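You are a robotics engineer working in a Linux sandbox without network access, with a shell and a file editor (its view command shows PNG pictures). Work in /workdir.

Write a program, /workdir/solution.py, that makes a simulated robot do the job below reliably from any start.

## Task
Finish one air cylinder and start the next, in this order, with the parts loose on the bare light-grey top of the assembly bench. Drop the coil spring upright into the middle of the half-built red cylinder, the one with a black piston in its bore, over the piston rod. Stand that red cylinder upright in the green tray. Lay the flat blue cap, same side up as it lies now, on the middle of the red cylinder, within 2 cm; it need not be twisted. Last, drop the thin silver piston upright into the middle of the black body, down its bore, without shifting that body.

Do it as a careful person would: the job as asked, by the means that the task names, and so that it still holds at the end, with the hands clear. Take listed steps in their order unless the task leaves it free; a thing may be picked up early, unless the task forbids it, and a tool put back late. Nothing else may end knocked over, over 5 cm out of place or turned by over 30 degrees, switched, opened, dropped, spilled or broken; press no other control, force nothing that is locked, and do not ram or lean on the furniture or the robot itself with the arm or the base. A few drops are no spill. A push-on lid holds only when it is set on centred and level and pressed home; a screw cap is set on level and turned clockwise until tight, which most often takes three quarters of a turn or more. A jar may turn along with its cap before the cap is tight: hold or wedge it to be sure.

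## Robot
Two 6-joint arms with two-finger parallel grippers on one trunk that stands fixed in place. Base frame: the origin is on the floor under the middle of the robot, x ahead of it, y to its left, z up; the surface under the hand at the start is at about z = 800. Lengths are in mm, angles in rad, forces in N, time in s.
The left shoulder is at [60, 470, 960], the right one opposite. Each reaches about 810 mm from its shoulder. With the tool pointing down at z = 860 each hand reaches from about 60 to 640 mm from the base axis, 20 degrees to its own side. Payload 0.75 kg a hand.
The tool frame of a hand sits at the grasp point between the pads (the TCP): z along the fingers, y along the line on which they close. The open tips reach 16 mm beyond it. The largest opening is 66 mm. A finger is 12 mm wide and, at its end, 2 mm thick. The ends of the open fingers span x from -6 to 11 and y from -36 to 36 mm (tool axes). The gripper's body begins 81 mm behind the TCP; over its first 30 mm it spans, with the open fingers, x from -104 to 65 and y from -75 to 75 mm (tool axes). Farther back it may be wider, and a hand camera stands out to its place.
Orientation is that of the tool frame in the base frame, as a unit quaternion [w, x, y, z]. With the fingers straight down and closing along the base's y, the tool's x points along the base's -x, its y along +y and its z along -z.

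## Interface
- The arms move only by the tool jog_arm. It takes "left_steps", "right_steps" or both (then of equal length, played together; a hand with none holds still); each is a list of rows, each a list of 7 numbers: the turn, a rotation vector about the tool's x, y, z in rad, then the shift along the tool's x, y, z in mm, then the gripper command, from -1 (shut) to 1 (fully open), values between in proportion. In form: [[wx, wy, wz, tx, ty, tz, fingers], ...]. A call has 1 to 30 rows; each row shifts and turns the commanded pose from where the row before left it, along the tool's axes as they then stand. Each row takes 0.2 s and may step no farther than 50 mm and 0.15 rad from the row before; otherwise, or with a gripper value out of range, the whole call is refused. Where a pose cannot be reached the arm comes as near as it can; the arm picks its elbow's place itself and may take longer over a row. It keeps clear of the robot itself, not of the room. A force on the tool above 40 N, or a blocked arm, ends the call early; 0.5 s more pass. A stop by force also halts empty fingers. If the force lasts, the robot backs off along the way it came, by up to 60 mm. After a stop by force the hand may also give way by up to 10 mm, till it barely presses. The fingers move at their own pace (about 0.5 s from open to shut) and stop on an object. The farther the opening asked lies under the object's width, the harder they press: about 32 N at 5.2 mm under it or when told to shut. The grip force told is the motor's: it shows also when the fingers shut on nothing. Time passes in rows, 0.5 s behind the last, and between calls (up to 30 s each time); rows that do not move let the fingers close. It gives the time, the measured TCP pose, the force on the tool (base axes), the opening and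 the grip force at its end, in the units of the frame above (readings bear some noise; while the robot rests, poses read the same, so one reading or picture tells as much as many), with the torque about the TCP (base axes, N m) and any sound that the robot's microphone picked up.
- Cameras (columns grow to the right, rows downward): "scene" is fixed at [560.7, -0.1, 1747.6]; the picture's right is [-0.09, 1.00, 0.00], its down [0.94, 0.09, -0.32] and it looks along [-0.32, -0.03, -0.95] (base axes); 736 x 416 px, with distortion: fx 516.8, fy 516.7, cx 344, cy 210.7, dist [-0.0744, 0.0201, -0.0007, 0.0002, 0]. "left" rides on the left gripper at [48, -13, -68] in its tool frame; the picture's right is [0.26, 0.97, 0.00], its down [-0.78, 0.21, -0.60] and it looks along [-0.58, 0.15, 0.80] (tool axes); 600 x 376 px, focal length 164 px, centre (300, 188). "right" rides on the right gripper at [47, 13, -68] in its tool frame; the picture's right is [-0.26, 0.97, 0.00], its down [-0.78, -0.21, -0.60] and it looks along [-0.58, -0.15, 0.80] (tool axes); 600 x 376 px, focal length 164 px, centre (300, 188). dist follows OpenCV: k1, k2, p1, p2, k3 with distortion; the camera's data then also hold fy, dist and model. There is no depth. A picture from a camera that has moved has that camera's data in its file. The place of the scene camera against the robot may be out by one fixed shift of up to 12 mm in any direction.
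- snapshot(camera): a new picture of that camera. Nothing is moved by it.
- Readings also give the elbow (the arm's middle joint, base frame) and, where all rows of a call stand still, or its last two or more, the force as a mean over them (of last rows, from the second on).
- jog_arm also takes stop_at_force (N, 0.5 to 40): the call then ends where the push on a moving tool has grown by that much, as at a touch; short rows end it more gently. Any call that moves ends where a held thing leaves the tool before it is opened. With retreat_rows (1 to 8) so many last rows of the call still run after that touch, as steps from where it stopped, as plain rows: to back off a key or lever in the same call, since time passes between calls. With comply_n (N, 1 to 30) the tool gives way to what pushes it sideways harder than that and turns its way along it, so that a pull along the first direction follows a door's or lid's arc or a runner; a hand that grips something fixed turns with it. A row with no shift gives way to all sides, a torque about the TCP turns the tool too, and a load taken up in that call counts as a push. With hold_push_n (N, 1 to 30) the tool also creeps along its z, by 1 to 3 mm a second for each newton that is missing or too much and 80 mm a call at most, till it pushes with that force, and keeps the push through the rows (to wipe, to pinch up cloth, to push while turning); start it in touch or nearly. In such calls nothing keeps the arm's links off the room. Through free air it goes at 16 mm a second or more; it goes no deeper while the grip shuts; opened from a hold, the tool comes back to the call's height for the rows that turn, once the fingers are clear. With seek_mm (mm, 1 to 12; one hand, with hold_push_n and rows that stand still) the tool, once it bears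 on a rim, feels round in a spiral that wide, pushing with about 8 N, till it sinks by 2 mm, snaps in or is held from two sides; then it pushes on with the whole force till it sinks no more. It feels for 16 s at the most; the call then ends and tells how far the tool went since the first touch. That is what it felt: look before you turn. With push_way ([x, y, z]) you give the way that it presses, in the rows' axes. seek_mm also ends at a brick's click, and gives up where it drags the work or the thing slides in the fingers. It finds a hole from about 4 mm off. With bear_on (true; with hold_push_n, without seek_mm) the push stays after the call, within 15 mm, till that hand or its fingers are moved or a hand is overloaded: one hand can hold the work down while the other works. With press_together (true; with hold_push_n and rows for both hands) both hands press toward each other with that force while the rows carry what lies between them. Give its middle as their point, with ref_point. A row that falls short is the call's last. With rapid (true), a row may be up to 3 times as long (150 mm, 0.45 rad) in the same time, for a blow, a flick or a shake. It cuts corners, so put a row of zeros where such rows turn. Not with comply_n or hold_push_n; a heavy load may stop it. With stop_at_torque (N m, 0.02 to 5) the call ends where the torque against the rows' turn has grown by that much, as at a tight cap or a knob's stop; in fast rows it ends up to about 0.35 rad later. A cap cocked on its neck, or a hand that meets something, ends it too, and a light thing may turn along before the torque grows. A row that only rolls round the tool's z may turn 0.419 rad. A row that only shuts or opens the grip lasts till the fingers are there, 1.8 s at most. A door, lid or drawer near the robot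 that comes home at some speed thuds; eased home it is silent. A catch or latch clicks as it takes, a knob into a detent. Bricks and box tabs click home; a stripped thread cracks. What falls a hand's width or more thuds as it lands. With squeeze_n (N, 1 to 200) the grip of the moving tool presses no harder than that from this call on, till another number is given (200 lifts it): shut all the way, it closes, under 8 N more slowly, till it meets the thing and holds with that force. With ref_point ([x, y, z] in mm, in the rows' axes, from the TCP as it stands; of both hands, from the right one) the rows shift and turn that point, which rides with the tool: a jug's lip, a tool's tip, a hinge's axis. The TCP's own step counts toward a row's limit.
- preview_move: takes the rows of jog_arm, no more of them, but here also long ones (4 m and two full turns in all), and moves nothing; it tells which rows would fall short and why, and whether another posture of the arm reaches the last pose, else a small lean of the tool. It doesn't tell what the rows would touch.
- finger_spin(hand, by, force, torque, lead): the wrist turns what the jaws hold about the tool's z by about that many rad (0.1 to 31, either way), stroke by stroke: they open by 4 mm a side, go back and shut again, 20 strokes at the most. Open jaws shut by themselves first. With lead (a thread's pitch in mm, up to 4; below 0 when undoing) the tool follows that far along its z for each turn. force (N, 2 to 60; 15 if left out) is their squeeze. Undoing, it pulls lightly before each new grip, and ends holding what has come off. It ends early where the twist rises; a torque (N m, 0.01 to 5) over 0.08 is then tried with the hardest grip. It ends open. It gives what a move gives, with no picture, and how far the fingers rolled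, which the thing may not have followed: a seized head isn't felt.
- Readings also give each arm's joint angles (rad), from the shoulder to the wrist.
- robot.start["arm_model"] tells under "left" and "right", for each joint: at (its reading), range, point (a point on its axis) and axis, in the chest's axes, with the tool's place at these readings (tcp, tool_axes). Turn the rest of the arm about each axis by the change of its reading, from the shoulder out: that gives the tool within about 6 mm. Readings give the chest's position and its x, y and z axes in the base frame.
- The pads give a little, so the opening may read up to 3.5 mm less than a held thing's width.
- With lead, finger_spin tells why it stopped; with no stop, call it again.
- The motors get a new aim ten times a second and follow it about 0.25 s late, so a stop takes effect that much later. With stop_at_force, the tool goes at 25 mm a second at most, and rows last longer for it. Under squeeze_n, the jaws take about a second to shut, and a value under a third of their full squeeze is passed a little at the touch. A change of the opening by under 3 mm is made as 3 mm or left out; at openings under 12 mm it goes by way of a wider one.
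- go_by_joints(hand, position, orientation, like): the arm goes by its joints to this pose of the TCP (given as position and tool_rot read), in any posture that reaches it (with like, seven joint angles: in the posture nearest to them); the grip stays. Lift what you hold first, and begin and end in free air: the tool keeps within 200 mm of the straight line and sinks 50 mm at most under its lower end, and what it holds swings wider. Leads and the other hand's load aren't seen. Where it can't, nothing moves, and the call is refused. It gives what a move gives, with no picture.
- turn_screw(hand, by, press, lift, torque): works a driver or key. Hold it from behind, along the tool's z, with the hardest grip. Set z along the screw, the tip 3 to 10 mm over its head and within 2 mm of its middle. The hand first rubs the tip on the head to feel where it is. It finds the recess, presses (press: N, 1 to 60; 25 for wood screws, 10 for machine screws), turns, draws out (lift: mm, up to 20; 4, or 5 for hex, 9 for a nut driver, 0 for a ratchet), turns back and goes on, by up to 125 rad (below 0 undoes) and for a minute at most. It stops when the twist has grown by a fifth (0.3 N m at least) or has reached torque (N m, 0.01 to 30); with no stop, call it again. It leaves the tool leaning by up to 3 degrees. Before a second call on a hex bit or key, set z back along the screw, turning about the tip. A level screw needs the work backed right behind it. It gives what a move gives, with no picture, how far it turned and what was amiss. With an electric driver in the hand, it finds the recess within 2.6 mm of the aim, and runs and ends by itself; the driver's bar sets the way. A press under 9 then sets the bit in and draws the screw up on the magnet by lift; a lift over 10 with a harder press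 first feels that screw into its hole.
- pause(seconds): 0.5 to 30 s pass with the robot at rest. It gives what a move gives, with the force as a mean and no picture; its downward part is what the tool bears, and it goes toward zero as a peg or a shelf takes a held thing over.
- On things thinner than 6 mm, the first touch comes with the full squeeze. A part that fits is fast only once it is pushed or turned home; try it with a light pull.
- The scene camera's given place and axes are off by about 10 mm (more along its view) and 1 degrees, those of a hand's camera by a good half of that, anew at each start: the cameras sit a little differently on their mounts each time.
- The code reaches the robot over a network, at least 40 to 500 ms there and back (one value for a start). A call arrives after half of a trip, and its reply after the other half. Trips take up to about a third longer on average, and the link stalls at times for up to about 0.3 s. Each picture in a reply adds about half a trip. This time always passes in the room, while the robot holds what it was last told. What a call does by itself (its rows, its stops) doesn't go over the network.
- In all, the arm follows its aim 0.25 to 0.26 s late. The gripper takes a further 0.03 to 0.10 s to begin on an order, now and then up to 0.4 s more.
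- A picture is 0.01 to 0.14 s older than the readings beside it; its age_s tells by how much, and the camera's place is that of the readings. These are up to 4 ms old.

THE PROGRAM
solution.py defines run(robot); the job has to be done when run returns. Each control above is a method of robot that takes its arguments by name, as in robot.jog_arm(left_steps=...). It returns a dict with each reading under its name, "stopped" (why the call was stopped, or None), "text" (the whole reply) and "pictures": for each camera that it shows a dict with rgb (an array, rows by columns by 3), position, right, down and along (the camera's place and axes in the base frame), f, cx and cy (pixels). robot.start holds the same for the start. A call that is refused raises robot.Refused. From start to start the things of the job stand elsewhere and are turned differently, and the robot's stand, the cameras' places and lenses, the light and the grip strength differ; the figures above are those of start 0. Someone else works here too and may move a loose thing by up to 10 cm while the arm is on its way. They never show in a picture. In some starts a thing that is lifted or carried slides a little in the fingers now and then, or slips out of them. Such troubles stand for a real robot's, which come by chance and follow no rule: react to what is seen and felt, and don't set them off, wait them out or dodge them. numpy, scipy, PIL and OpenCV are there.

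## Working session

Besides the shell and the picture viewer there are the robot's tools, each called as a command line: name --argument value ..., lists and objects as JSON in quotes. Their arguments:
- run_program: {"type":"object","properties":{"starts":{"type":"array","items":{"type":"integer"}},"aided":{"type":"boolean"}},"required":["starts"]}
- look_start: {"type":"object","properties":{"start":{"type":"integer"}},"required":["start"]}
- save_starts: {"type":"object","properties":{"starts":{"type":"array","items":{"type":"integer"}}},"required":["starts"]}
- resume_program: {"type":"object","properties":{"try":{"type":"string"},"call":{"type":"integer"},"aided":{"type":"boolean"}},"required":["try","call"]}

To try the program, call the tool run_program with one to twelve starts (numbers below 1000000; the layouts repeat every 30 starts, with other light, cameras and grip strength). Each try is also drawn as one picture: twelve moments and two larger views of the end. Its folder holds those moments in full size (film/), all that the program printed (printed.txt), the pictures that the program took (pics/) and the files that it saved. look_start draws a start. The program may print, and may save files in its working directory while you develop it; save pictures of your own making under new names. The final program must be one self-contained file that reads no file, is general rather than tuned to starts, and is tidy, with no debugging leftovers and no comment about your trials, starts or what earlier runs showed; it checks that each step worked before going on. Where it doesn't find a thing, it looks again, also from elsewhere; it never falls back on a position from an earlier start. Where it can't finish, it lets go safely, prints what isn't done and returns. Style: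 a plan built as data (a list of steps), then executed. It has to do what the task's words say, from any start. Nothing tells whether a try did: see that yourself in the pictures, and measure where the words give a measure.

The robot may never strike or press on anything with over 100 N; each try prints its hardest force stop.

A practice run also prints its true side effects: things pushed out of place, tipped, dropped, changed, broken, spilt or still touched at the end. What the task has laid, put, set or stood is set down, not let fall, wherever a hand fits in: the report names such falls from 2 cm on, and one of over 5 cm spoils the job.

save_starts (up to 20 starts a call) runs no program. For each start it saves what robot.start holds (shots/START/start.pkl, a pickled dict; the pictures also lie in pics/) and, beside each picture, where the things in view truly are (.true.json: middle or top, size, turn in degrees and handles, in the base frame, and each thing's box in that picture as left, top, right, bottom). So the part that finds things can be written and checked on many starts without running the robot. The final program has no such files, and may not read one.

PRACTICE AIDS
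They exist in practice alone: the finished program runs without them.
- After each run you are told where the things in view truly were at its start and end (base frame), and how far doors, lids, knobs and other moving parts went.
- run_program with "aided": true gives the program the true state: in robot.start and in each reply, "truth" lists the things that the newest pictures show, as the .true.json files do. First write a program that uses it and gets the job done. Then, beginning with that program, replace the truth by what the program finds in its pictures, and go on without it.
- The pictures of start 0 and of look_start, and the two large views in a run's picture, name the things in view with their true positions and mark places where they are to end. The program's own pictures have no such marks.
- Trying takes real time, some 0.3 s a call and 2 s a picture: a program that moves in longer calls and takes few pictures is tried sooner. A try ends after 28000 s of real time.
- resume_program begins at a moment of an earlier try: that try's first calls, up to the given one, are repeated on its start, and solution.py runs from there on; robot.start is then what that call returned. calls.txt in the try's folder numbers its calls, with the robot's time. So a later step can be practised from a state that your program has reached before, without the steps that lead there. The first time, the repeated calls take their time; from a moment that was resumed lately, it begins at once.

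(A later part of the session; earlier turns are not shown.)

```bash
sed -n 420,830p /workdir/solution.py
```

```text
            return (g * g > 1.3 * r * b) & (g > 1.15 * r) & (g > 0.95 * b) & (g > 0.12)
        return np.maximum(r, b) < 0.55 * np.percentile(g[:160], 75)


def calibrate_mount(views):
    """Find where the camera truly sits on the hand, from the open fingers. Tells whether it did."""
    arm, picture, width = views[0].arm, views[0].picture, views[0].width
    grey = np.max([view.rgb.mean(2) for view in views], 0)
    smooth = np.clip(cv2.GaussianBlur(grey, (0, 0), 1.5), 0.2, 0.45)
    place, axes = arm.mount(np.zeros(6))
    shifts = np.stack(np.meshgrid(*[np.arange(-21, 21.1, 1.5)] * 3), -1).reshape(-1, 1, 3)
    pixels, normals = finger_outline(Lens(picture, place + shifts, axes), width)
    best = (sample(smooth, pixels + 2 * normals, 0) - sample(smooth, pixels - 2 * normals, 0)).sum(1).argmax()
    arm.mount_error, _, matched = fit_outline(
        grey ** 2.2, np.zeros(grey.shape, np.uint8), lambda error: finger_outline(Lens(picture, *arm.mount(error)), width),
        np.r_[shifts[best, 0], 0, 0, 0], [20.0] * 3 + [0.02] * 3, (4, 2, 1.5))
    return matched > 0.75


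# ---------------------------------------------------------------- finding the bench, the tray and the round parts

# depth: of its widest part; tint: the mix of colours in which it is dark on bench and tray.
Drum = namedtuple("Drum", "depth tint")
DRUMS = {"red": Drum(25.0, (-0.5, 1, 0, 0.22)), "black": Drum(22.0, (0, 1, 0, 0)), "cap": Drum(3.0, (0, 1, -0.5, 0.15))}
BLACK_RING = 12.25        # outer radius of the lighter ring round the black body's bore


def fit_drum(view, name, top, spread):
    """Fit a round part near the given place: its top, and the share of it that is in view (0 if it is not there)."""
    lens, drum, own, hidden = view.lens(), DRUMS[name], view.coloured(name), view.fingers()

    def outline(place):
        pixels, normals = drum_outline(lens, place, PARTS[name].radius, drum.depth)
        if name != "black":
            return pixels, normals
        ring, outward = drum_outline(lens, place, BLACK_RING, 0.0, count=48)
        return np.r_[pixels, ring], np.r_[normals, -outward]

    image = np.maximum(view.rgb @ drum.tint[:3] + drum.tint[3], 0.02) ** 1.5
    (pixels, normals), shifts = outline(top), pixel_shifts(8).reshape(-1, 1, 2)
    outer, inner = (sample(np.log(image), pixels + shifts + side * normals) for side in (1.5, -1.5))
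    free = sample(hidden, pixels + shifts, 0, 1) == 0
    best = np.sum(np.tanh(outer - inner) * free, 1).argmax()
    top = lens.on_level(lens.pixels(top) + shifts[best, 0], top[2])
    spreads = [spread, spread, spread if free[best].mean() > 0.65 else 3.0]      # a short arc does not tell the distance
    if name == "black":
        hidden = hidden | grown(own > hidden | grown(view.hull(outline(top)[0]), 6), 6)      # it has no edge against dark things
    top, visible, matched = fit_outline(image, hidden, outline, top, spreads, (2.5, 1.5, 1.5), 0.7 * max(lens.scale(top), 1.0))
    pixels, normals = outline(top)
    free = sample(hidden, pixels, 0, 1) == 0
    inside = sample(own, pixels - 2.5 * normals, 0)[free].sum()
    amid_red = sample(view.coloured("red"), pixels + 2.5 * normals, 0)[free].sum() if name == "black" else 0
    return top, visible if matched > 0.6 and inside - amid_red > 0.65 * free.sum() else 0.0


def coloured_blobs(view, name, level):
    """Rough tops of the patches that have a part's colour and size."""
    lens, depth = view.lens(), DRUMS[name].depth
    mask = cv2.morphologyEx((view.coloured(name) & (view.fingers() == 0)).astype(np.uint8), cv2.MORPH_CLOSE, np.ones((3, 3)))
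    for contour in cv2.findContours(mask, cv2.RETR_EXTERNAL, cv2.CHAIN_APPROX_SIMPLE)[0]:
        blob = cv2.moments(cv2.convexHull(contour))
        if blob["m00"] > 80:
            top = lens.on_level([blob["m10"] / blob["m00"], blob["m01"] / blob["m00"]], level - depth / 2) + UP * depth / 2
            area = cv2.contourArea(drum_outline(lens, top, PARTS[name].radius, depth)[0].astype(np.float32))
            if 0.55 * area < blob["m00"] < 1.7 * area:
                yield top


def ringed_bores(view, level):
    """Rough middles of the dark bores that have a lighter ring and then a dark groove round them."""
    lens, shade = view.lens(), np.log(view.rgb.mean(2) + 0.05)
    pixels = np.argwhere(view.coloured("black") & (view.fingers() | grown(view.coloured("red"), 4) == 0))[:, ::-1]
    places, contrast = lens.on_level(pixels, level), np.full(len(pixels), np.inf)
    for way in turn_z(np.arange(12) * 2.4)[..., 0]:
        bore, ring, groove = (sample(shade, lens.pixels(places + radius * way), outside=np.nan) for radius in (3.0, 10.7, 14.8))
        contrast = np.minimum(contrast, np.minimum(ring - bore, 2 * (ring - groove) + 0.2))
        places, contrast = places[contrast > 0.15], contrast[contrast > 0.15]
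    for _ in range(6):
        if len(places):
            best = places[contrast.argmax()]
            places, contrast = places[length(places - best) > 15], contrast[length(places - best) > 15]
            yield best


def find_drums(view, name, floor=BENCH):
    """Tops of all things in the picture that have this part's colour, shape and size."""
    level, found = floor + PARTS[name].height, []
    for top in ringed_bores(view, level) if name == "black" else coloured_blobs(view, name, level):
        far = length(top - view.lens().place)
        if far < 600:
            fitted, visible = fit_drum(view, name, top, 100.0)
            if visible > (0.45 if name == "black" else 0.65) and length(fitted - top) < 0.22 * far:
                found.append(fitted)
    return found


def share_around(view, name, middle, radius):
    """The share of a level circle that has a thing's colour, as far as the fingers leave it in view."""
    pixels = view.lens().pixels(middle + radius * CIRCLE)
    free = sample(view.fingers(), pixels, 0, 1) == 0
    return sample(view.coloured(name), pixels, 0)[free].sum() / max(free.sum(), 1)


def top_view(view, image, hidden, xs, ys, height):
    """The image as seen from above on a level plane; NaN where the picture does not show it."""
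    pixels = view.lens().pixels(np.stack(np.meshgrid(xs, ys, [height], indexing="ij"), -1)[:, :, 0])
    return np.where(sample(hidden, pixels, 0, 1) == 0, sample(image.astype(np.float32), pixels), np.nan)


def find_bench_edge(views, axis, way, slack):
    """Where the plain top ends, going along an axis from the middle of the robot's workplace.

    The pictures may be off either way by the slack."""
    middle, breadth = (420.0, 0.0), (110.0, 220.0)
    lines = [middle[k] + (way * np.arange(0, 620, 2.0) if k == axis else np.arange(-breadth[k], breadth[k], 4.0)) for k in (0, 1)]
    strips = []
    for view in views:
        hidden = view.fingers(4) | grown(view.coloured("red") | view.coloured("cap") | view.coloured("tray"), 10)
        strips.append(np.moveaxis(top_view(view, np.log(cv2.blur(view.rgb[..., 0], (3, 3)) + 0.02), hidden, *lines, BENCH), axis, 0))
    change = np.abs(np.hstack(strips)[4:] - np.hstack(strips)[:-4])
    shown = ndimage.minimum_filter1d(np.isfinite(change), slack, axis=0)
    stepped = ndimage.maximum_filter1d(change > 0.06, slack, axis=0) & shown
    edge = np.flatnonzero(stepped.sum(1) > 0.8 * shown.sum(1) + 3)
    return lines[axis][edge[edge < edge[0] + slack + 8] + 2].mean() if len(edge) else None


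def beyond_tray(offsets, heading):
    """How far points lie outside a tray's outline (below 0: inside), by their offsets from its middle."""
    return np.max(np.abs(offsets[..., :2] @ turn_z(heading)[:2, :2]) - TRAY_SIZE / 2, -1)


def fit_tray(views, low, high, headings):
    """The tray that best fits the green, with its middle in a box: middle, heading, share in view, share that matches."""
    cell, border = 3.0, 44
    xs, ys = (np.arange(low[k] - cell * border, high[k] + cell * (border + 0.5), cell) for k in (0, 1))
    votes = np.zeros((len(xs), len(ys)))
    for view in views:
        hidden = view.fingers(4) | grown(view.coloured("red") | view.coloured("cap"), 6)
        near = np.hypot(*np.meshgrid(xs - view.lens().place[0], ys - view.lens().place[1], indexing="ij")) < 420
        votes += near * np.nan_to_num(top_view(view, 2.0 * view.coloured("tray") - 1, hidden, xs, ys, BENCH + TRAY_HEIGHT - 2))
    votes = np.clip(votes, -1, 1)
    offsets = cell * np.stack(np.mgrid[-border:border + 1, -border:border + 1], -1)
    middles = np.stack(np.meshgrid(xs, ys, indexing="ij"), -1)[border:-border, border:-border]
    fits = []
    for heading in headings:
        beyond = beyond_tray(offsets, heading)
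        pattern = np.clip(-beyond / 8, -1, 1) * (beyond < 16)
        pattern /= np.abs(pattern).sum()
        scores = cv2.filter2D(votes, -1, pattern)[border:-border, border:-border] - 1e-5 * length(middles - (low + high) / 2)
        i, j = np.unravel_index(scores.argmax(), scores.shape)
        fits.append((scores[i, j], heading, i, j, np.abs(votes[i:i + len(pattern), j:j + len(pattern)] * pattern).sum()))
    score, heading, i, j, visible = max(fits)
    return np.r_[middles[i, j], BENCH + TRAY_FLOOR], heading, visible, score / max(visible, 1e-6)


# ---------------------------------------------------------------- finding the spring and the piston

SMALL = ("spring", "piston")

Fit = namedtuple("Fit", "foot score")      # score: the share of the picture's pattern there that the part explains


def slopes(image, blur):
    return np.array(np.gradient(cv2.GaussianBlur(image, (0, 0), blur)))


def draw_small(lens, name, foot):
    """What a small part may look like: its pixels, and layers whose weighted sum gives the picture's slopes there."""
    def ring(radius, height, angles=ROUND):
        return lens.pixels(foot + radius * turn_z(angles)[..., 0] + np.outer(height, UP))

    outer = np.r_[ring(11, 0), ring(10.5 if name == "spring" else 7, PARTS[name].height)]
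    corner = np.floor(outer.min(0)).astype(int) - 4
    size = np.ceil(outer.max(0)).astype(int) + 5 - corner
    scale = lens.scale(foot)

    def paint(pixels, line=0.0):
        canvas = np.zeros(4 * size[::-1], np.uint8)
        points = np.rint((pixels - corner) * 64 + 24).astype(np.int32)
        if line:
            cv2.polylines(canvas, [points], False, 255, max(round(4 * scale * line), 1), shift=4)
        else:
            cv2.fillConvexPoly(canvas, cv2.convexHull(points), 255, shift=4)
        return cv2.resize(canvas, size.tolist(), interpolation=cv2.INTER_AREA) / 255

    layers, faces, uncovered = [], [], 1.0
    if name == "spring":
        layers = [paint(ring(6.75, 14 * ROUND / ROUND[-1], 6 * ROUND + phase), line=1.1) for phase in (0, 2.1, 4.2)]
    else:
        rod_end, rod_root, head, sole = ring(3.3, 20.5), ring(3.3, 3), ring(7.7, 3), ring(7.7, 0)
        for outline in (rod_end, np.r_[rod_end, rod_root], head, np.r_[head, sole]):
            faces.append(np.clip(paint(outline) + uncovered - 1, 0, 1))
            uncovered = uncovered - faces[-1]
    shadow = cv2.GaussianBlur(paint(ring(8, 0)), (0, 0), 3.5 * scale) * uncovered
    ramps = np.meshgrid(np.linspace(-1, 1, size[0]), np.linspace(-1, 1, size[1]))
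    layers += [face * ramp for face in faces + [shadow] for ramp in (1, *ramps)]
    window = paint(outer) > 0
    return corner + np.argwhere(window)[:, ::-1], np.array([slopes(layer, 0.9)[:, window].ravel() for layer in layers]).T


def fit_small(view, name, foot, hidden, span):
    """Look for a small part within so many pixels of a place."""
    redness = np.maximum(view.rgb[..., 0] - view.rgb[..., 1:].max(2) - 0.06, 0)      # red is made dark, for a spring on the cylinder
    lens, images = view.lens(), slopes(np.log(np.maximum(view.rgb.mean(2) - 0.8 * redness, 0.05) + 0.3), 0.8)
    for span in (span, 2):
        pixels, basis = draw_small(lens, name, foot)
        shifts = pixel_shifts(span)
        pixels = shifts.reshape(-1, 1, 2) + pixels
        free = np.tile(1.0 - sample(hidden, pixels, 0, 1), 2)
        values = np.hstack([sample(image, pixels, 0) for image in images]) * free
        count = basis.shape[1]
        gram = (free @ (basis[:, :, None] * basis[:, None]).reshape(len(basis), -1)).reshape(-1, count, count)
        sums = values @ basis
        explained = np.sum(np.linalg.solve(gram + 0.003 * np.eye(count), sums[..., None])[..., 0] * sums, 1)
        scores = (explained / (np.sum(values ** 2, 1) + len(basis) * 0.004 ** 2) * (free.mean(1) > 0.45)).reshape(shifts.shape[:2])
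        row, column = np.array(np.unravel_index(scores[1:-1, 1:-1].argmax(), (2 * span - 1,) * 2)) + 1
        before, at, after = np.array([scores[row, column - 1:column + 2], scores[row - 1:row + 2, column]]).T
        shift = shifts[row, column] + np.clip(0.5 * (before - after) / (before - 2 * at + after - 1e-9), -1, 1)
        middle = foot + UP * PARTS[name].height / 2
        foot = foot + lens.on_level(lens.pixels(middle) + shift, middle[2]) - middle
    return Fit(foot, at[0])


def large_things(view, scale=1.0):
    """Mask of the fingers and of whatever is coloured, or dark and larger than a small part at that scale."""
    dark = cv2.morphologyEx(view.coloured("black").astype(np.uint8), cv2.MORPH_OPEN, np.ones((round(19 * scale) | 1,) * 2))
    return grown(view.coloured("red") | view.coloured("cap") | view.coloured("tray") | dark, 4) | view.fingers(3)


def stands_free(view, foot, hidden):
    """How surely (0 to 1) a small thing stands there on the plain bench, and not just a corner of a larger one."""
    lens, grey = view.lens(), view.rgb.mean(2)
    outline = lens.pixels(foot + np.concatenate([radius * CIRCLE + height * UP for radius, height in ((8, 0), (7.5, 14), (3.5, 21))]))
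    body, scale = grown(view.hull(outline), 1), lens.scale(foot)
    band = grown(body, int(7 * scale + 2.5)) > grown(body, int(3 * scale + 1.5)) | view.fingers(3)
    free = (body > hidden).sum() / max(body.sum(), 1) * sample(np.ones_like(grey), outline, 0).mean()
    if free < 0.6 or not band.any():
        return 0.0
    light, gradient = np.percentile(grey[band], 80), slopes(np.log(grey + 0.3), 1.0)
    plain = np.mean(np.abs(grey[band] / light - 1) < 0.16)
    weak, strong = np.linalg.eigvalsh(gradient[:, body > hidden] @ gradient[:, body > hidden].T) / (body > hidden).sum()
    rounded, bright = weak > 0.3 * strong, np.percentile(grey[body > 0], 10) > 0.22 * light
    distinct = np.sqrt(weak + strong) > 1.8 * np.percentile(np.hypot(*gradient)[band], 70)
    return free * plain ** 2 if plain > 0.42 and rounded and bright and distinct else 0.0


def find_small(view):
    """All small things that stand on plain, light ground: for each, the fits of both small parts and how sure it is."""
    lens, hidden = view.lens(), large_things(view)
    down, across = slopes(np.log(view.rgb.mean(2) + 0.3), 1.0) * (hidden == 0)
    a, b, c = (cv2.GaussianBlur(product, (0, 0), 3.5) for product in (across * across, across * down, down * down))
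    busy = np.sqrt(np.maximum((a + c) / 2 - np.hypot((a - c) / 2, b), 0))
    peaks = np.argwhere((busy == ndimage.maximum_filter(busy, 19)) & (hidden == 0) & (busy > 0.009))[:, ::-1]
    for (column, row), place in zip(peaks, lens.on_level(peaks, BENCH + 6)):
        if length(place - lens.place) < 370 and busy[row, column] > 5 * np.median(sample(busy, lens.pixels(place + 32 * CIRCLE))):
            piston = fit_small(view, "piston", place - 6 * UP, hidden, 9)
            spring = max((fit_small(view, "spring", foot, hidden, span) for foot, span in ((place - 6 * UP, 9), (piston.foot, 4))),
                         key=lambda fit: fit.score)
            best = max(spring, piston, key=lambda fit: fit.score)
            if best.score > 0.5 and (sure := stands_free(view, best.foot, hidden)):
                yield spring, piston, sure


def foot_on_rim(view, name, top):
    """The foot of a small part that has missed the bore and stands on the body with that top; else None."""
    foot, score = fit_small(view, name, top, view.fingers(), 13)
    if name == "spring":
        high = score > fit_small(view, name, top - 17 * UP, view.fingers(), 4).score + 0.2
    else:
        high = np.median(view.around(view.rgb[..., 1], foot + 3 * UP, 6.5)) > 1.3 * np.median(view.around(view.rgb[..., 1], top, 18.7))
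    return foot if high and score > 0.45 else None


def shows_in_bore(view, name, top):
    """Whether the spring's coil, or no more of the piston than its rod, shines in the dark bore of the body with that top."""
    if name == "piston":
        rod, gap = view.around(view.rgb[..., 1], top + 1.5 * UP, [1.5, 6.0])
        return np.percentile(gap, 85) < 0.8 * np.percentile(rod, 20) - 0.04
    coil = np.ptp(view.around(view.rgb[..., 1], top - 3 * UP, np.arange(5.2, 9.6, 0.5)), axis=0)
    bare_rim = view.around(1.0 * view.coloured("red"), top, 11.7).mean()
    return np.percentile(coil, 30) > 0.035 and bare_rim > 0.92 and foot_on_rim(view, name, top) is None


# ---------------------------------------------------------------- what is known of the bench

BENCH_DEPTH = 350.0       # of the bare top, up to the fittings behind it
RIGHT_END = -620.0        # the bench goes on to the right; it is searched this far


class Mark:
    """A thing for as long as it stays put: the middle of its top (of the tray: of its floor)."""

    def __init__(self, name, top, heading=0.0):
        self.name, self.top, self.heading = name, np.array(top, float), heading
        self.last_seen = None
        self.ranged = name in DRUMS and np.isclose(top[2], BENCH + PARTS[name].height)      # its size in a picture tells its distance


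def overlaps(name, point, mark):
    """Whether a part at that point is on or in the marked thing, and not beside it."""
    if mark.name == "tray":
        return beyond_tray(point - mark.top, mark.heading) < 0
    return length((point - mark.top)[:2]) < PARTS[name].radius + PARTS[mark.name].radius - 3


Sighting = namedtuple("Sighting", "arm joints mark seen")     # seen: the top in the camera's frame


def calibrate(arms, sightings):
    """Adjust the arms' errors and the marks till all sightings of each mark agree."""
    marks = list(dict.fromkeys(s.mark for s in sightings))
    size = len(ERROR_SPREAD) + len(PARTS)
    tops = np.array([mark.top for mark in marks])
    groups = []
    for arm in arms:
        own = [s for s in sightings if s.arm is arm]
        if own:
            groups.append((arm, np.array([s.joints for s in own]), np.array([s.seen for s in own]), [marks.index(s.mark) for s in own],
                           [list(PARTS).index(s.mark.name) for s in own], np.array([s.mark.ranged for s in own])))

    def unpack(values):
        return values[:size * len(groups)].reshape(-1, size), np.c_[values[size * len(groups):].reshape(-1, 2), np.zeros(len(marks))]

    def misfit(values):
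        scaled, moves = unpack(values)
        rows = [scaled.ravel()]
        for own, (arm, joints, seen, index, kind, ranged) in zip(scaled, groups):
            errors, size_errors = own[:-len(PARTS)] * ERROR_SPREAD, own[-len(PARTS):]
            place, axes = arm.camera(joints, errors)
            gap = np.einsum("nij,ni->nj", axes, (tops + moves)[index] - place) - seen
            far = length(seen) / 100
            along = np.sum(gap * unit(seen), 1)
            across = (gap - along[:, None] * unit(seen)) / (np.where(ranged, 0.25, 0.35) * far)[:, None]
            both = np.c_[across, ranged * (along / (0.8 * far ** 2) + size_errors[kind])]
            rows.append((both / (1 + length(both)[:, None] ** 2 / 9) ** 0.3).ravel())
        return np.concatenate(rows)

    start = [np.r_[group[0].errors / ERROR_SPREAD, np.zeros(len(PARTS))] for group in groups] + [np.zeros(2 * len(marks))]
    scaled, moves = unpack(least_squares(misfit, np.concatenate(start), method="lm", ftol=1e-4).x)
    for own, group in zip(scaled, groups):
        group[0].errors = own[:-len(PARTS)] * ERROR_SPREAD
    for mark, move in zip(marks, moves):
        mark.top += move


class Bench:
    """The bench's outline and the things on it, kept up to date from the pictures."""

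    def __init__(self, arms):
        self.arms = arms
        self.near, self.left = 290.0, 200.0       # cautious, until they are measured
        self.marks, self.sightings = {}, []

    @property
    def far(self):
        return self.near + BENCH_DEPTH

    def measure_outline(self, views, slack):
        self.near = find_bench_edge(views, 0, -1, slack) or self.near
        self.left = find_bench_edge(views, 1, 1, slack) or self.left

    def bears(self, point):
        return self.near < point[0] < self.far + 8 and RIGHT_END < point[1] < self.left

    def grid(self, margin, cell):
        xs, ys = np.arange(self.near + margin, self.far - margin, cell), np.arange(RIGHT_END + margin, self.left - margin, cell)
        return np.stack(np.meshgrid(xs, ys, BENCH), -1).reshape(-1, 3)

    def floor_at(self, point, name):
        """The height of a part's foot when it stands at that place."""
        tray, red = self.marks.get("tray"), self.marks.get("red")
        if name == "cap" and red and overlaps(name, point, red):
            return red.top[2] - 2
        return BENCH + TRAY_FLOOR * bool(tray and overlaps(name, point, tray))

    def expect(self, name, point):
        """Mark a part that has been let go at or over that place."""
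        self.marks[name] = Mark(name, [point[0], point[1], self.floor_at(point, name) + PARTS[name].height])

    def is_over(self, name, target):
        return overlaps(name, self.marks[name].top, self.marks[target])

    def add_sighting(self, view, mark, top):
        lens = view.lens()
        self.sightings.append(Sighting(view.arm, view.joints, mark, (top - lens.place) @ lens.axes))

    def track(self, view, mark):
        """Where the picture shows a thing's top, if it is still about at its mark."""
        lens, name = view.lens(), mark.name
        far = length(mark.top - lens.place)
        if far > 400 or (mark.top - lens.place) @ lens.axes[:, 2] < 0.4 * far:
            return None
        if name == "tray":
            top, heading, visible, matched = fit_tray([view], mark.top[:2] - 21, mark.top[:2] + 21, mark.heading + np.arange(-3, 4) * 0.04)
            if visible > 0.3 and matched > 0.8:
                mark.top, mark.heading = top, heading
                return top
        elif name in SMALL:
            height = PARTS[name].height * UP
            on_body = (mark.top - height)[2] > BENCH + TRAY_HEIGHT
            hidden = view.fingers(3) if on_body else large_things(view, lens.scale(mark.top))
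            followed = name == "piston" and mark.last_seen is not None      # under the hand it is too faint for a wide search
            foot, score = fit_small(view, name, (mark.last_seen if followed else mark.top) - height, hidden, 3 if followed else 13)
            rival = 0.0 if followed or name == "spring" else fit_small(view, "spring", foot, hidden, 3).score
            if score > max(0.35 if followed else 0.45, rival + 0.07):
                self.add_sighting(view, mark, foot + height)
                return foot + height
        else:
            for start in [mark.top] + find_drums(view, name, mark.top[2] - PARTS[name].height):
                top, visible = fit_drum(view, name, start, 30.0)
                if visible > 0.15 and length(top - mark.top) < 6 + 0.04 * far:
```

```bash
sed -n 830,1240p /workdir/solution.py
```

```text
                if visible > 0.15 and length(top - mark.top) < 6 + 0.04 * far:
                    if visible > 0.75:
                        self.add_sighting(view, mark, top)
                    return top
        return None

    def look(self, arm, wanted=None):
        """Take a picture; view.tops tells where it shows the round parts and the wanted thing."""
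        view = View(arm, arm.robot.snapshot(camera=arm.side)["pictures"][arm.side])
        tops = {name: self.track(view, mark) for name, mark in self.marks.items() if name in DRUMS or name == wanted}
        pixels = {name: view.lens().pixels(top) for name, top in tops.items() if top is not None}
        if pixels and self.sightings:
            calibrate(self.arms, self.sightings)
        view.tops = {name: view.lens().on_level(pixel, self.marks[name].top[2]) for name, pixel in pixels.items()}
        for name, top in view.tops.items():
            self.marks[name].last_seen = top
        return view

    def candidates(self, view, name):
        """Tops of what may be this part in a picture, each with a vote for or against it."""
        if name in DRUMS:
            return [(top, 100 / length(top - view.lens().place)) for top in find_drums(view, name) if self.bears(top)]
        found = []
        for spring, piston, sure in find_small(view):
            lead = piston.score - spring.score - 0.05
            foot, vote = (piston.foot, sure * lead) if name == "piston" else (spring.foot, -sure * lead)
            if self.bears(foot) and all(length((foot - mark.top)[:2]) > 26 for mark in self.marks.values() if mark.name in DRUMS):
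                found.append((foot + PARTS[name].height * UP, vote))
        return found

    def locate(self, name, views):
        """Mark a thing where most of the pictures show it. Tells whether they do."""
        if name == "tray":
            low, high = np.array([self.near + 20, RIGHT_END]), np.array([self.far - 12, self.left])
            top, heading, visible, matched = fit_tray(views, low, high, np.arange(0, np.pi, 0.05))
            if visible > 0.6 and matched > 0.7:
                self.marks[name] = Mark(name, top, heading)
            return name in self.marks
        hits = [(view, top, vote) for view in views for top, vote in self.candidates(view, name)]
        groups = [[hit for hit in hits if length(hit[1] - top) < (45 if name in DRUMS else 15)] for _, top, _ in hits]
        votes = [sum(vote for _, _, vote in group) for group in groups]
        if max(votes, default=0) <= 0:
            return False
        group = groups[np.argmax(votes)]
        self.expect(name, np.median([top for _, top, _ in group], 0))
        for view, top in {view: top for view, top, _ in group}.items():
            self.add_sighting(view, self.marks[name], top)
        calibrate(self.arms, self.sightings)
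        return True


# ---------------------------------------------------------------- choosing how the hand stands

LEANS, TURNS = np.arange(0.15, 0.81, 0.05), np.arange(0.2, 3.4, 0.1)
STANDOFF = 35.0, 45.0     # how far up and back the hand first looks at a thing
WORST_STRAIN = 30.0


def hand_points(opening):
    """Outermost points of the fingers and the gripper's body, seen from the fingertips."""
    half = opening / 2
    points = [(x, half + y, z) for y, z, xs in ((2, 0, (-5, 5)), (6, -10, (-8, 7)), (10, -20, (-12, 9)), (19, -40, (-18, 14))) for x in xs]
    points += [(-106, 25, -97), (-70, 25, -97), (-30, 75, -97), (30, 75, -97), (65, 30, -84), (80, 30, -115)]
    return np.array([np.multiply(point, [1, side, 1]) for point in points for side in (-1, 1)])


def room(bench, arm, pose, opening, ignored=()):
    """The least distance between the hand at a pose and what stands on and around the bench."""
    points = pose[:3] + hand_points(opening) @ arm.axes_at(pose).T
    x, y, z = points.T
    obstacles = [                                                               # distance beside it, and its top
        (x - 198, 850),                                                         # the robot's platform
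        (length((points - arm.shoulder)[:, :2]) - 85, 1200),                    # the arm's own base
        (np.maximum(bench.far - 4 - x, y - bench.left + 220), 832),             # the cable duct
        (bench.far + 42 - x, 960),                                              # the fittings behind it
        (bench.left + 70 - y, 1000),                                            # the next station
        (60 - length(points - pose[:3]), BENCH)]                                # the bench, but for the fingers
    for name, mark in bench.marks.items():
        if name == "tray":
            obstacles.append((np.abs(beyond_tray(points - mark.top, mark.heading) + 2) - 3, BENCH + TRAY_HEIGHT - 3))
        elif name not in ignored:
            obstacles.append((length((points - mark.top)[:, :2]) - PARTS[name].radius, mark.top[2]))
    return min(np.maximum(beside, z - top).min() for beside, top in obstacles)


def strain(bench, arm, pose, opening, ignored=()):
    """How ill a pose suits the arm, its camera and the room around the hand."""
    reach = length(arm.wrist_at(pose + [0, 0, 20, 0, 0]))
    if reach > REACH:
        return np.inf
    q = arm.joints_for(pose)
    if q[1] > 1.2 or q[2] > 3.0 or q[4] > 2.1 or abs(q[5]) > 2.95:
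        return np.inf
    gap = min(room(bench, arm, place, opening, ignored) for place in (pose, arm.backed_off(pose, *STANDOFF)))
    return 8 * (pose[4] - 0.33) ** 2 + 0.4 * abs(pose[3] - arm.favoured_turn) + (max(reach - 550, 0) / 20) ** 2 + (max(8 - gap, 0) / 4) ** 2


def best_turn(bench, arm, tips, lean, opening, ignored):
    """The least strain with the fingertips at a place, and the turn that has it."""
    return min((strain(bench, arm, np.r_[tips, turn, lean], opening, ignored), turn) for turn in TURNS)


def free_spot(bench):
    """A clear place on the bench that both arms reach well."""
    spots = bench.grid(45, 15)
    cost = np.max([length(spots - arm.shoulder) for arm in bench.arms], 0)
    for name, mark in bench.marks.items():
        gap = beyond_tray(spots - mark.top, mark.heading) if name == "tray" else length((spots - mark.top)[:, :2]) - PARTS[name].radius
        cost += 10 * np.maximum(60 - gap, 0)
    return spots[cost.argmin()]


# Where a part is set down: so far from the top of the thing that it goes on; on the bare bench, at that place.
Seat = namedtuple("Seat", "strain on offset turn")


def best_seat(bench, arm, step, lean, direct=True):
    """The best place for the step's part: on its target, or else on the bench for another go."""
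    part, places = PARTS[step.part], [(6.0, None, free_spot(bench))]
    if direct:
        along = turn_z(bench.marks[step.target].heading)[:, 0]
        places += [(abs(shift) / 50, step.target, shift * along) for shift in ((0, -25, 25, -50, 50) if step.target == "tray" else (0,))]
    seats = []
    for extra, on, offset in places:
        tips = (bench.marks[on].top if on else 0) + offset + (part.height - part.depth) * UP
        cost, turn = best_turn(bench, arm, tips, lean, part.width + 10, (step.part, on))
        seats.append(Seat(cost + extra, on, offset, turn))
    return min(seats, key=lambda seat: seat.strain)


def best_grip(bench, step):
    """The arm, turn and lean with which to take the step's part; the lean is kept till it is set down."""
    part, ways = PARTS[step.part], []
    tips = bench.marks[step.part].top - part.depth * UP
    stack = [name for name, mark in bench.marks.items() if length((mark.top - tips)[:2]) < 25]
    for arm in bench.arms:
        for lean in LEANS:
            cost, turn = best_turn(bench, arm, tips, lean, part.opening, stack)
            if cost < WORST_STRAIN:
                ways.append((cost + best_seat(bench, arm, step, lean).strain, arm, turn, lean))
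    return min(ways, key=lambda way: way[0])[1:] if ways else None


# ---------------------------------------------------------------- doing the job

HIGH = 1040.0             # fingertips at this height pass over all that stands around the bench
LOOKOUT = 925.0           # their height for a wide view
CLEAR = BENCH + 41.0      # what hangs lowest passes over the parts at this height
ATTEMPTS = 16

Load = namedtuple("Load", "name foot lean")      # a held part, its foot in the tool's frame, and the lean that keeps it upright


class Job:
    def __init__(self, robot):
        self.arms = [Arm(robot, side) for side in ("left", "right")]
        self.bench = Bench(self.arms)
        self.arm = None           # the arm that is over the bench
        self.load = None
        self.dice = np.random.default_rng(0)

    def park(self, arm):
        arm.rise(HIGH + 20)
        arm.travel((260, -420 * arm.sign, HIGH + 20, 0.6, 0.2))

    def safe_height(self):
        return CLEAR + (PARTS[self.load.name].height - PARTS[self.load.name].depth if self.load else 5.0)

    def go(self, arm, pose, opening=None):
        """Move an arm to a pose, over all that is on the bench; the other arm makes room first."""
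        if arm is not self.arm:
            if self.arm:
                self.park(self.arm)
            self.arm = arm
            arm.travel(np.r_[pose[:2], HIGH, pose[3:]])
        arm.rise(self.safe_height())
        arm.opening = opening or arm.opening
        arm.travel(np.r_[pose[:2], max(pose[2], self.safe_height()), pose[3:]], step=25.0 if self.load else 35.0)
        self.check_load()

    def look_from(self, arm, pose, wanted=None):
        self.go(arm, np.array(pose, float))
        return self.bench.look(arm, wanted)

    def survey(self):
        """Measure the bench, calibrate both arms and their cameras, and find the things."""
        bench, (left, right) = self.bench, self.arms
        for arm in self.arms:
            self.park(arm)
        views = [self.look_from(left, pose) for pose in ((300, 130, HIGH, 0.9, 0.3), (420, 130, HIGH, 0.6, 0.45))]
        bench.measure_outline(views, slack=21)
        front, back, ys = bench.near + 50, bench.far - 175, np.linspace(bench.left - 120, -340, 4)
        for arm, (outer, inner) in ((left, ys[:2]), (right, ys[:1:-1])):
            for pose in ((front, outer, LOOKOUT, 0.9, 0.4), (back, outer, LOOKOUT, 0.6, 0.65),
                         (back, inner, LOOKOUT, 0.5, 0.6), (front, inner, LOOKOUT, 1.7, 0.45)):
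                views.append(self.look_from(arm, pose))
            if not calibrate_mount([view for view in views if view.arm is arm]):
                raise Trouble(f"the {arm.side} camera does not show its fingers")
        for _ in range(2):
            bench.marks, bench.sightings = {}, []
            for name in DRUMS:
                bench.locate(name, views)
            bench.measure_outline(views, slack=9)
        for name in ("tray", *SMALL):
            bench.locate(name, views)
        return True

    def lookouts(self):
        """Poses from which the bench can be searched; a held part stays low and upright."""
        height, lean = (self.safe_height(), self.load.lean) if self.load else (LOOKOUT - 25, 0.45)
        return [(arm, pose) for arm in ([self.arm] if self.load else self.arms) for spot in self.bench.grid(20, 60)
                for turn in np.array([0.2, 1.0, 1.8]) + self.dice.uniform(0, 0.6)
                if strain(self.bench, arm, pose := np.r_[spot[:2], height, turn, lean], arm.opening) < 3]

    def find(self, name, view=None):
        """Find a thing anew: in the given picture, or else by looking over the bench, from its last place outward."""
        bench, views = self.bench, [view] if view else []
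        last = bench.marks.pop(name, None)
        if views and bench.locate(name, views):
            return
        cells, lookouts, shown = bench.grid(10, 20), self.lookouts(), []
        chance = 1 / (1 + (length(cells - last.top) / 110) ** 4) if last else np.ones(len(cells))
        for arm, pose in lookouts:
            place, axes = arm.camera(arm.joints_for(pose))
            right, down, along = ((cells - place) @ axes).T
            inside = (np.abs(right) < 1.4 * along) & (-0.95 * along < down) & (down < -0.3 * along) & (length(cells - place) < 300)
            shown.append(inside * (1.0 if arm is self.arm else 0.5))
        for _ in range(12 * bool(lookouts)):
            best = np.argmax(shown @ chance)
            views.append(self.look_from(*lookouts[best]))
            if bench.locate(name, views[-3:]):
                return
            chance, shown[best] = np.where(shown[best], 0.15, 1.0) * chance, np.zeros(len(cells))
        if last:
            bench.marks[name] = last
        raise Trouble(f"the {name} part is nowhere to be seen")

    def see(self, name):
        """A new picture that shows the thing at its mark."""
        view = self.bench.look(self.arm, name)
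        if name not in view.tops:
            self.find(name, view)
            raise Trouble(f"the {name} part was not at its place")
        return view

    def pick(self, step):
        name, part = step.part, PARTS[step.part]
        if not (grip := best_grip(self.bench, step)):
            self.find(name)
            raise Trouble(f"no hand gets at the {name} part")
        arm, turn, lean = grip
        self.go(arm, arm.backed_off(np.r_[self.bench.marks[name].top, turn, lean], *STANDOFF), part.opening)
        top = self.see(name).tops[name]
        self.go(arm, np.r_[top + 25 * UP, turn, lean])
        arm.come_down(np.r_[top + 15 * UP, turn, lean])
        arm.lower(self.see(name).tops[name] + 6 * UP, pace=2.5, play=1.0)
        top = self.see(name).tops[name]
        arm.lower(top - part.depth * UP, play=1.0)
        if arm.tool()[0][2] > top[2] - part.depth / 2:
            raise Trouble(f"the fingers did not get down round the {name} part")
        self.bench.marks[name] = Mark(name, top)
        arm.set_opening(0)
        if abs(arm.width - part.width) > 2.5:
            arm.set_opening(max(part.opening, arm.width + 9))
            raise Trouble(f"the fingers missed the {name} part")
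        del self.bench.marks[name]
        tip, axes = arm.tool()
        self.load = Load(name, (top - part.height * UP - tip) @ axes * [1, 0, 1], lean)
        arm.rise(self.safe_height())

    def check_load(self):
        """Notice a part that has left the fingers; it is then looked for under them."""
        if self.load and self.arm.width < PARTS[self.load.name].width / 2:
            name, self.load = self.load.name, None
            self.bench.expect(name, self.arm.tool()[0])
            raise Trouble(f"the {name} part slipped out of the fingers")

    def measure_load(self, view):
        """Follow a round part that slides in the fingers."""
        (tip, axes), name = self.arm.tool(), self.load.name
        if name in DRUMS:
            height = PARTS[name].height * UP
            top, visible = fit_drum(view, name, tip + axes @ self.load.foot + height, 10.0)
            if visible > 0.5:
                self.load = self.load._replace(foot=(top - height - tip) @ axes)

    def set_down(self, step, seat):
        """Carry the load to its seat, line it up, lower it and let go."""
        arm, bench, name = self.arm, self.bench, step.part
        play, sink = (step.play, step.sink) if seat.on else (4.0, 0.5)

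        def pose(height):
            stance = np.r_[base + seat.offset + height * UP, seat.turn, self.load.lean]
            return stance - np.r_[arm.axes_at(stance) @ self.load.foot, 0, 0]

        def tips(height):
            return base + seat.offset + height * UP - arm.tool()[1] @ self.load.foot

        def miss():
            return length((tips(0) - arm.tool()[0])[:2])

        base = bench.marks[seat.on].top if seat.on else np.zeros(3)
        self.go(arm, arm.backed_off(pose(-20), *STANDOFF))
        if seat.on:
            view = self.see(seat.on)
            base = view.tops[seat.on]
            self.measure_load(view)
        self.go(arm, pose(24))
        arm.come_down(pose(17))
        arm.lower(tips(11), pace=2.5, play=2 * play)
        for trim in range(6):
            if seat.on and name in SMALL:      # a larger load hides its seat
                base = self.see(seat.on).tops[seat.on]
            if trim and miss() < play + 0.2 or arm.lower(tips(3), play=play):
                break
        if miss() > play + 2:
            raise Trouble(f"the {name} part does not line up")
        arm.lower(tips(-sink), pace=1.0, give=0.01)
        self.check_load()
        arm.set_opening(arm.width + 9)
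        above, self.load = pose(30), None
        bench.expect(name, base + seat.offset)
        if seat.on in DRUMS:
            bench.marks[seat.on] = Mark(seat.on, base)
        arm.travel(above, step=12.0)

    def look_down_on(self, name):
        """Bring an open hand over a thing and take a picture that shows it."""
        tips = self.bench.marks[name].top + 35 * UP
        if self.arm and length(self.arm.tool()[0] - tips) < 25:
            self.arm.set_opening(FULL_OPENING)
        else:
            ways = [(*best_turn(self.bench, arm, tips, lean, FULL_OPENING, ()), lean, arm) for arm in self.arms for lean in LEANS[::2]]
            _, turn, lean, arm = min(ways, key=lambda way: way[0] + (way[3] is not self.arm))
            self.go(arm, np.r_[tips, turn, lean], FULL_OPENING)
        return self.see(name)

    def has_arrived(self, step):
        """Look whether the step's part sits where it should."""
        if step.part in SMALL:
            view = self.look_down_on(step.target)
            top = view.tops[step.target]
            if shows_in_bore(view, step.part, top):
                del self.bench.marks[step.part]
                return True
            if (foot := foot_on_rim(view, step.part, top)) is None:
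                self.find(step.part, view)
            else:
                self.bench.marks[step.part] = Mark(step.part, foot + PARTS[step.part].height * UP)
            return False
        view = self.look_down_on(step.part)
        top = view.tops[step.part]
        if step.target == "tray":
            tray = self.bench.marks["tray"]
            return beyond_tray(top - tray.top, tray.heading) < -20 and share_around(view, "tray", top - 12 * UP, 30) > 0.5
        return self.bench.is_over(step.part, step.target) and share_around(view, step.target, top - 4 * UP, 32) < 0.03

    def advance(self, step):
        """Do the next thing that a step needs. Tells whether the step is done."""
        self.check_load()
        for name in (step.target,) if self.load else (step.target, step.part):
            if name not in self.bench.marks:
                self.find(name)
        if self.load:
            self.set_down(step, best_seat(self.bench, self.arm, step, self.load.lean))
        elif self.bench.is_over(step.part, step.target) and self.has_arrived(step):
            return True
        else:
            self.pick(step)
        return False

    def let_go(self, step):
        """Put a part that is still held down on the bench, and take the hand away."""
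        for _ in range(3):
            with suppress(Trouble):
                self.check_load()
                if self.load:
                    self.set_down(step, best_seat(self.bench, self.arm, step, self.load.lean, direct=False))
                if self.arm:
                    self.park(self.arm)
                return

    def persist(self, words, action):
        """Repeat an action till it tells that it is done. Tells whether it did."""
        setbacks = 0
        for _ in range(ATTEMPTS):
            for arm in self.arms:
                arm.favoured_turn = FAVOURED_TURNS[setbacks // 3 % len(FAVOURED_TURNS)]
            try:
                if action():
                    return True
            except Trouble as trouble:
                print(f"While trying to {words}: {trouble}.")
                setbacks += 1
        return False


def run(robot):
    job, steps = Job(robot), list(PLAN)
    if job.persist("survey the bench", job.survey):
        while steps and job.persist(steps[0].words, lambda: job.advance(steps[0])):
            steps.pop(0)
    job.let_go(steps[0] if steps else None)
    for step in steps:
        print(f"Not done: {step.words}.")
```

```bash
cd /workdir; md5sum solution.py; wc solution.py; grep -n 'note(\|truth\|pickle\|open(' solution.py; ls; ls -d */ | tail; cp solution.py dev/old/solution_final_a.py
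```

```text
638e6112136303c6f62330ea2a6daab4  solution.py
 1234  8014 63490 solution.py
dev
pics
runs
shots
solution.py
start0
dev/
pics/
runs/
shots/
start0/
```

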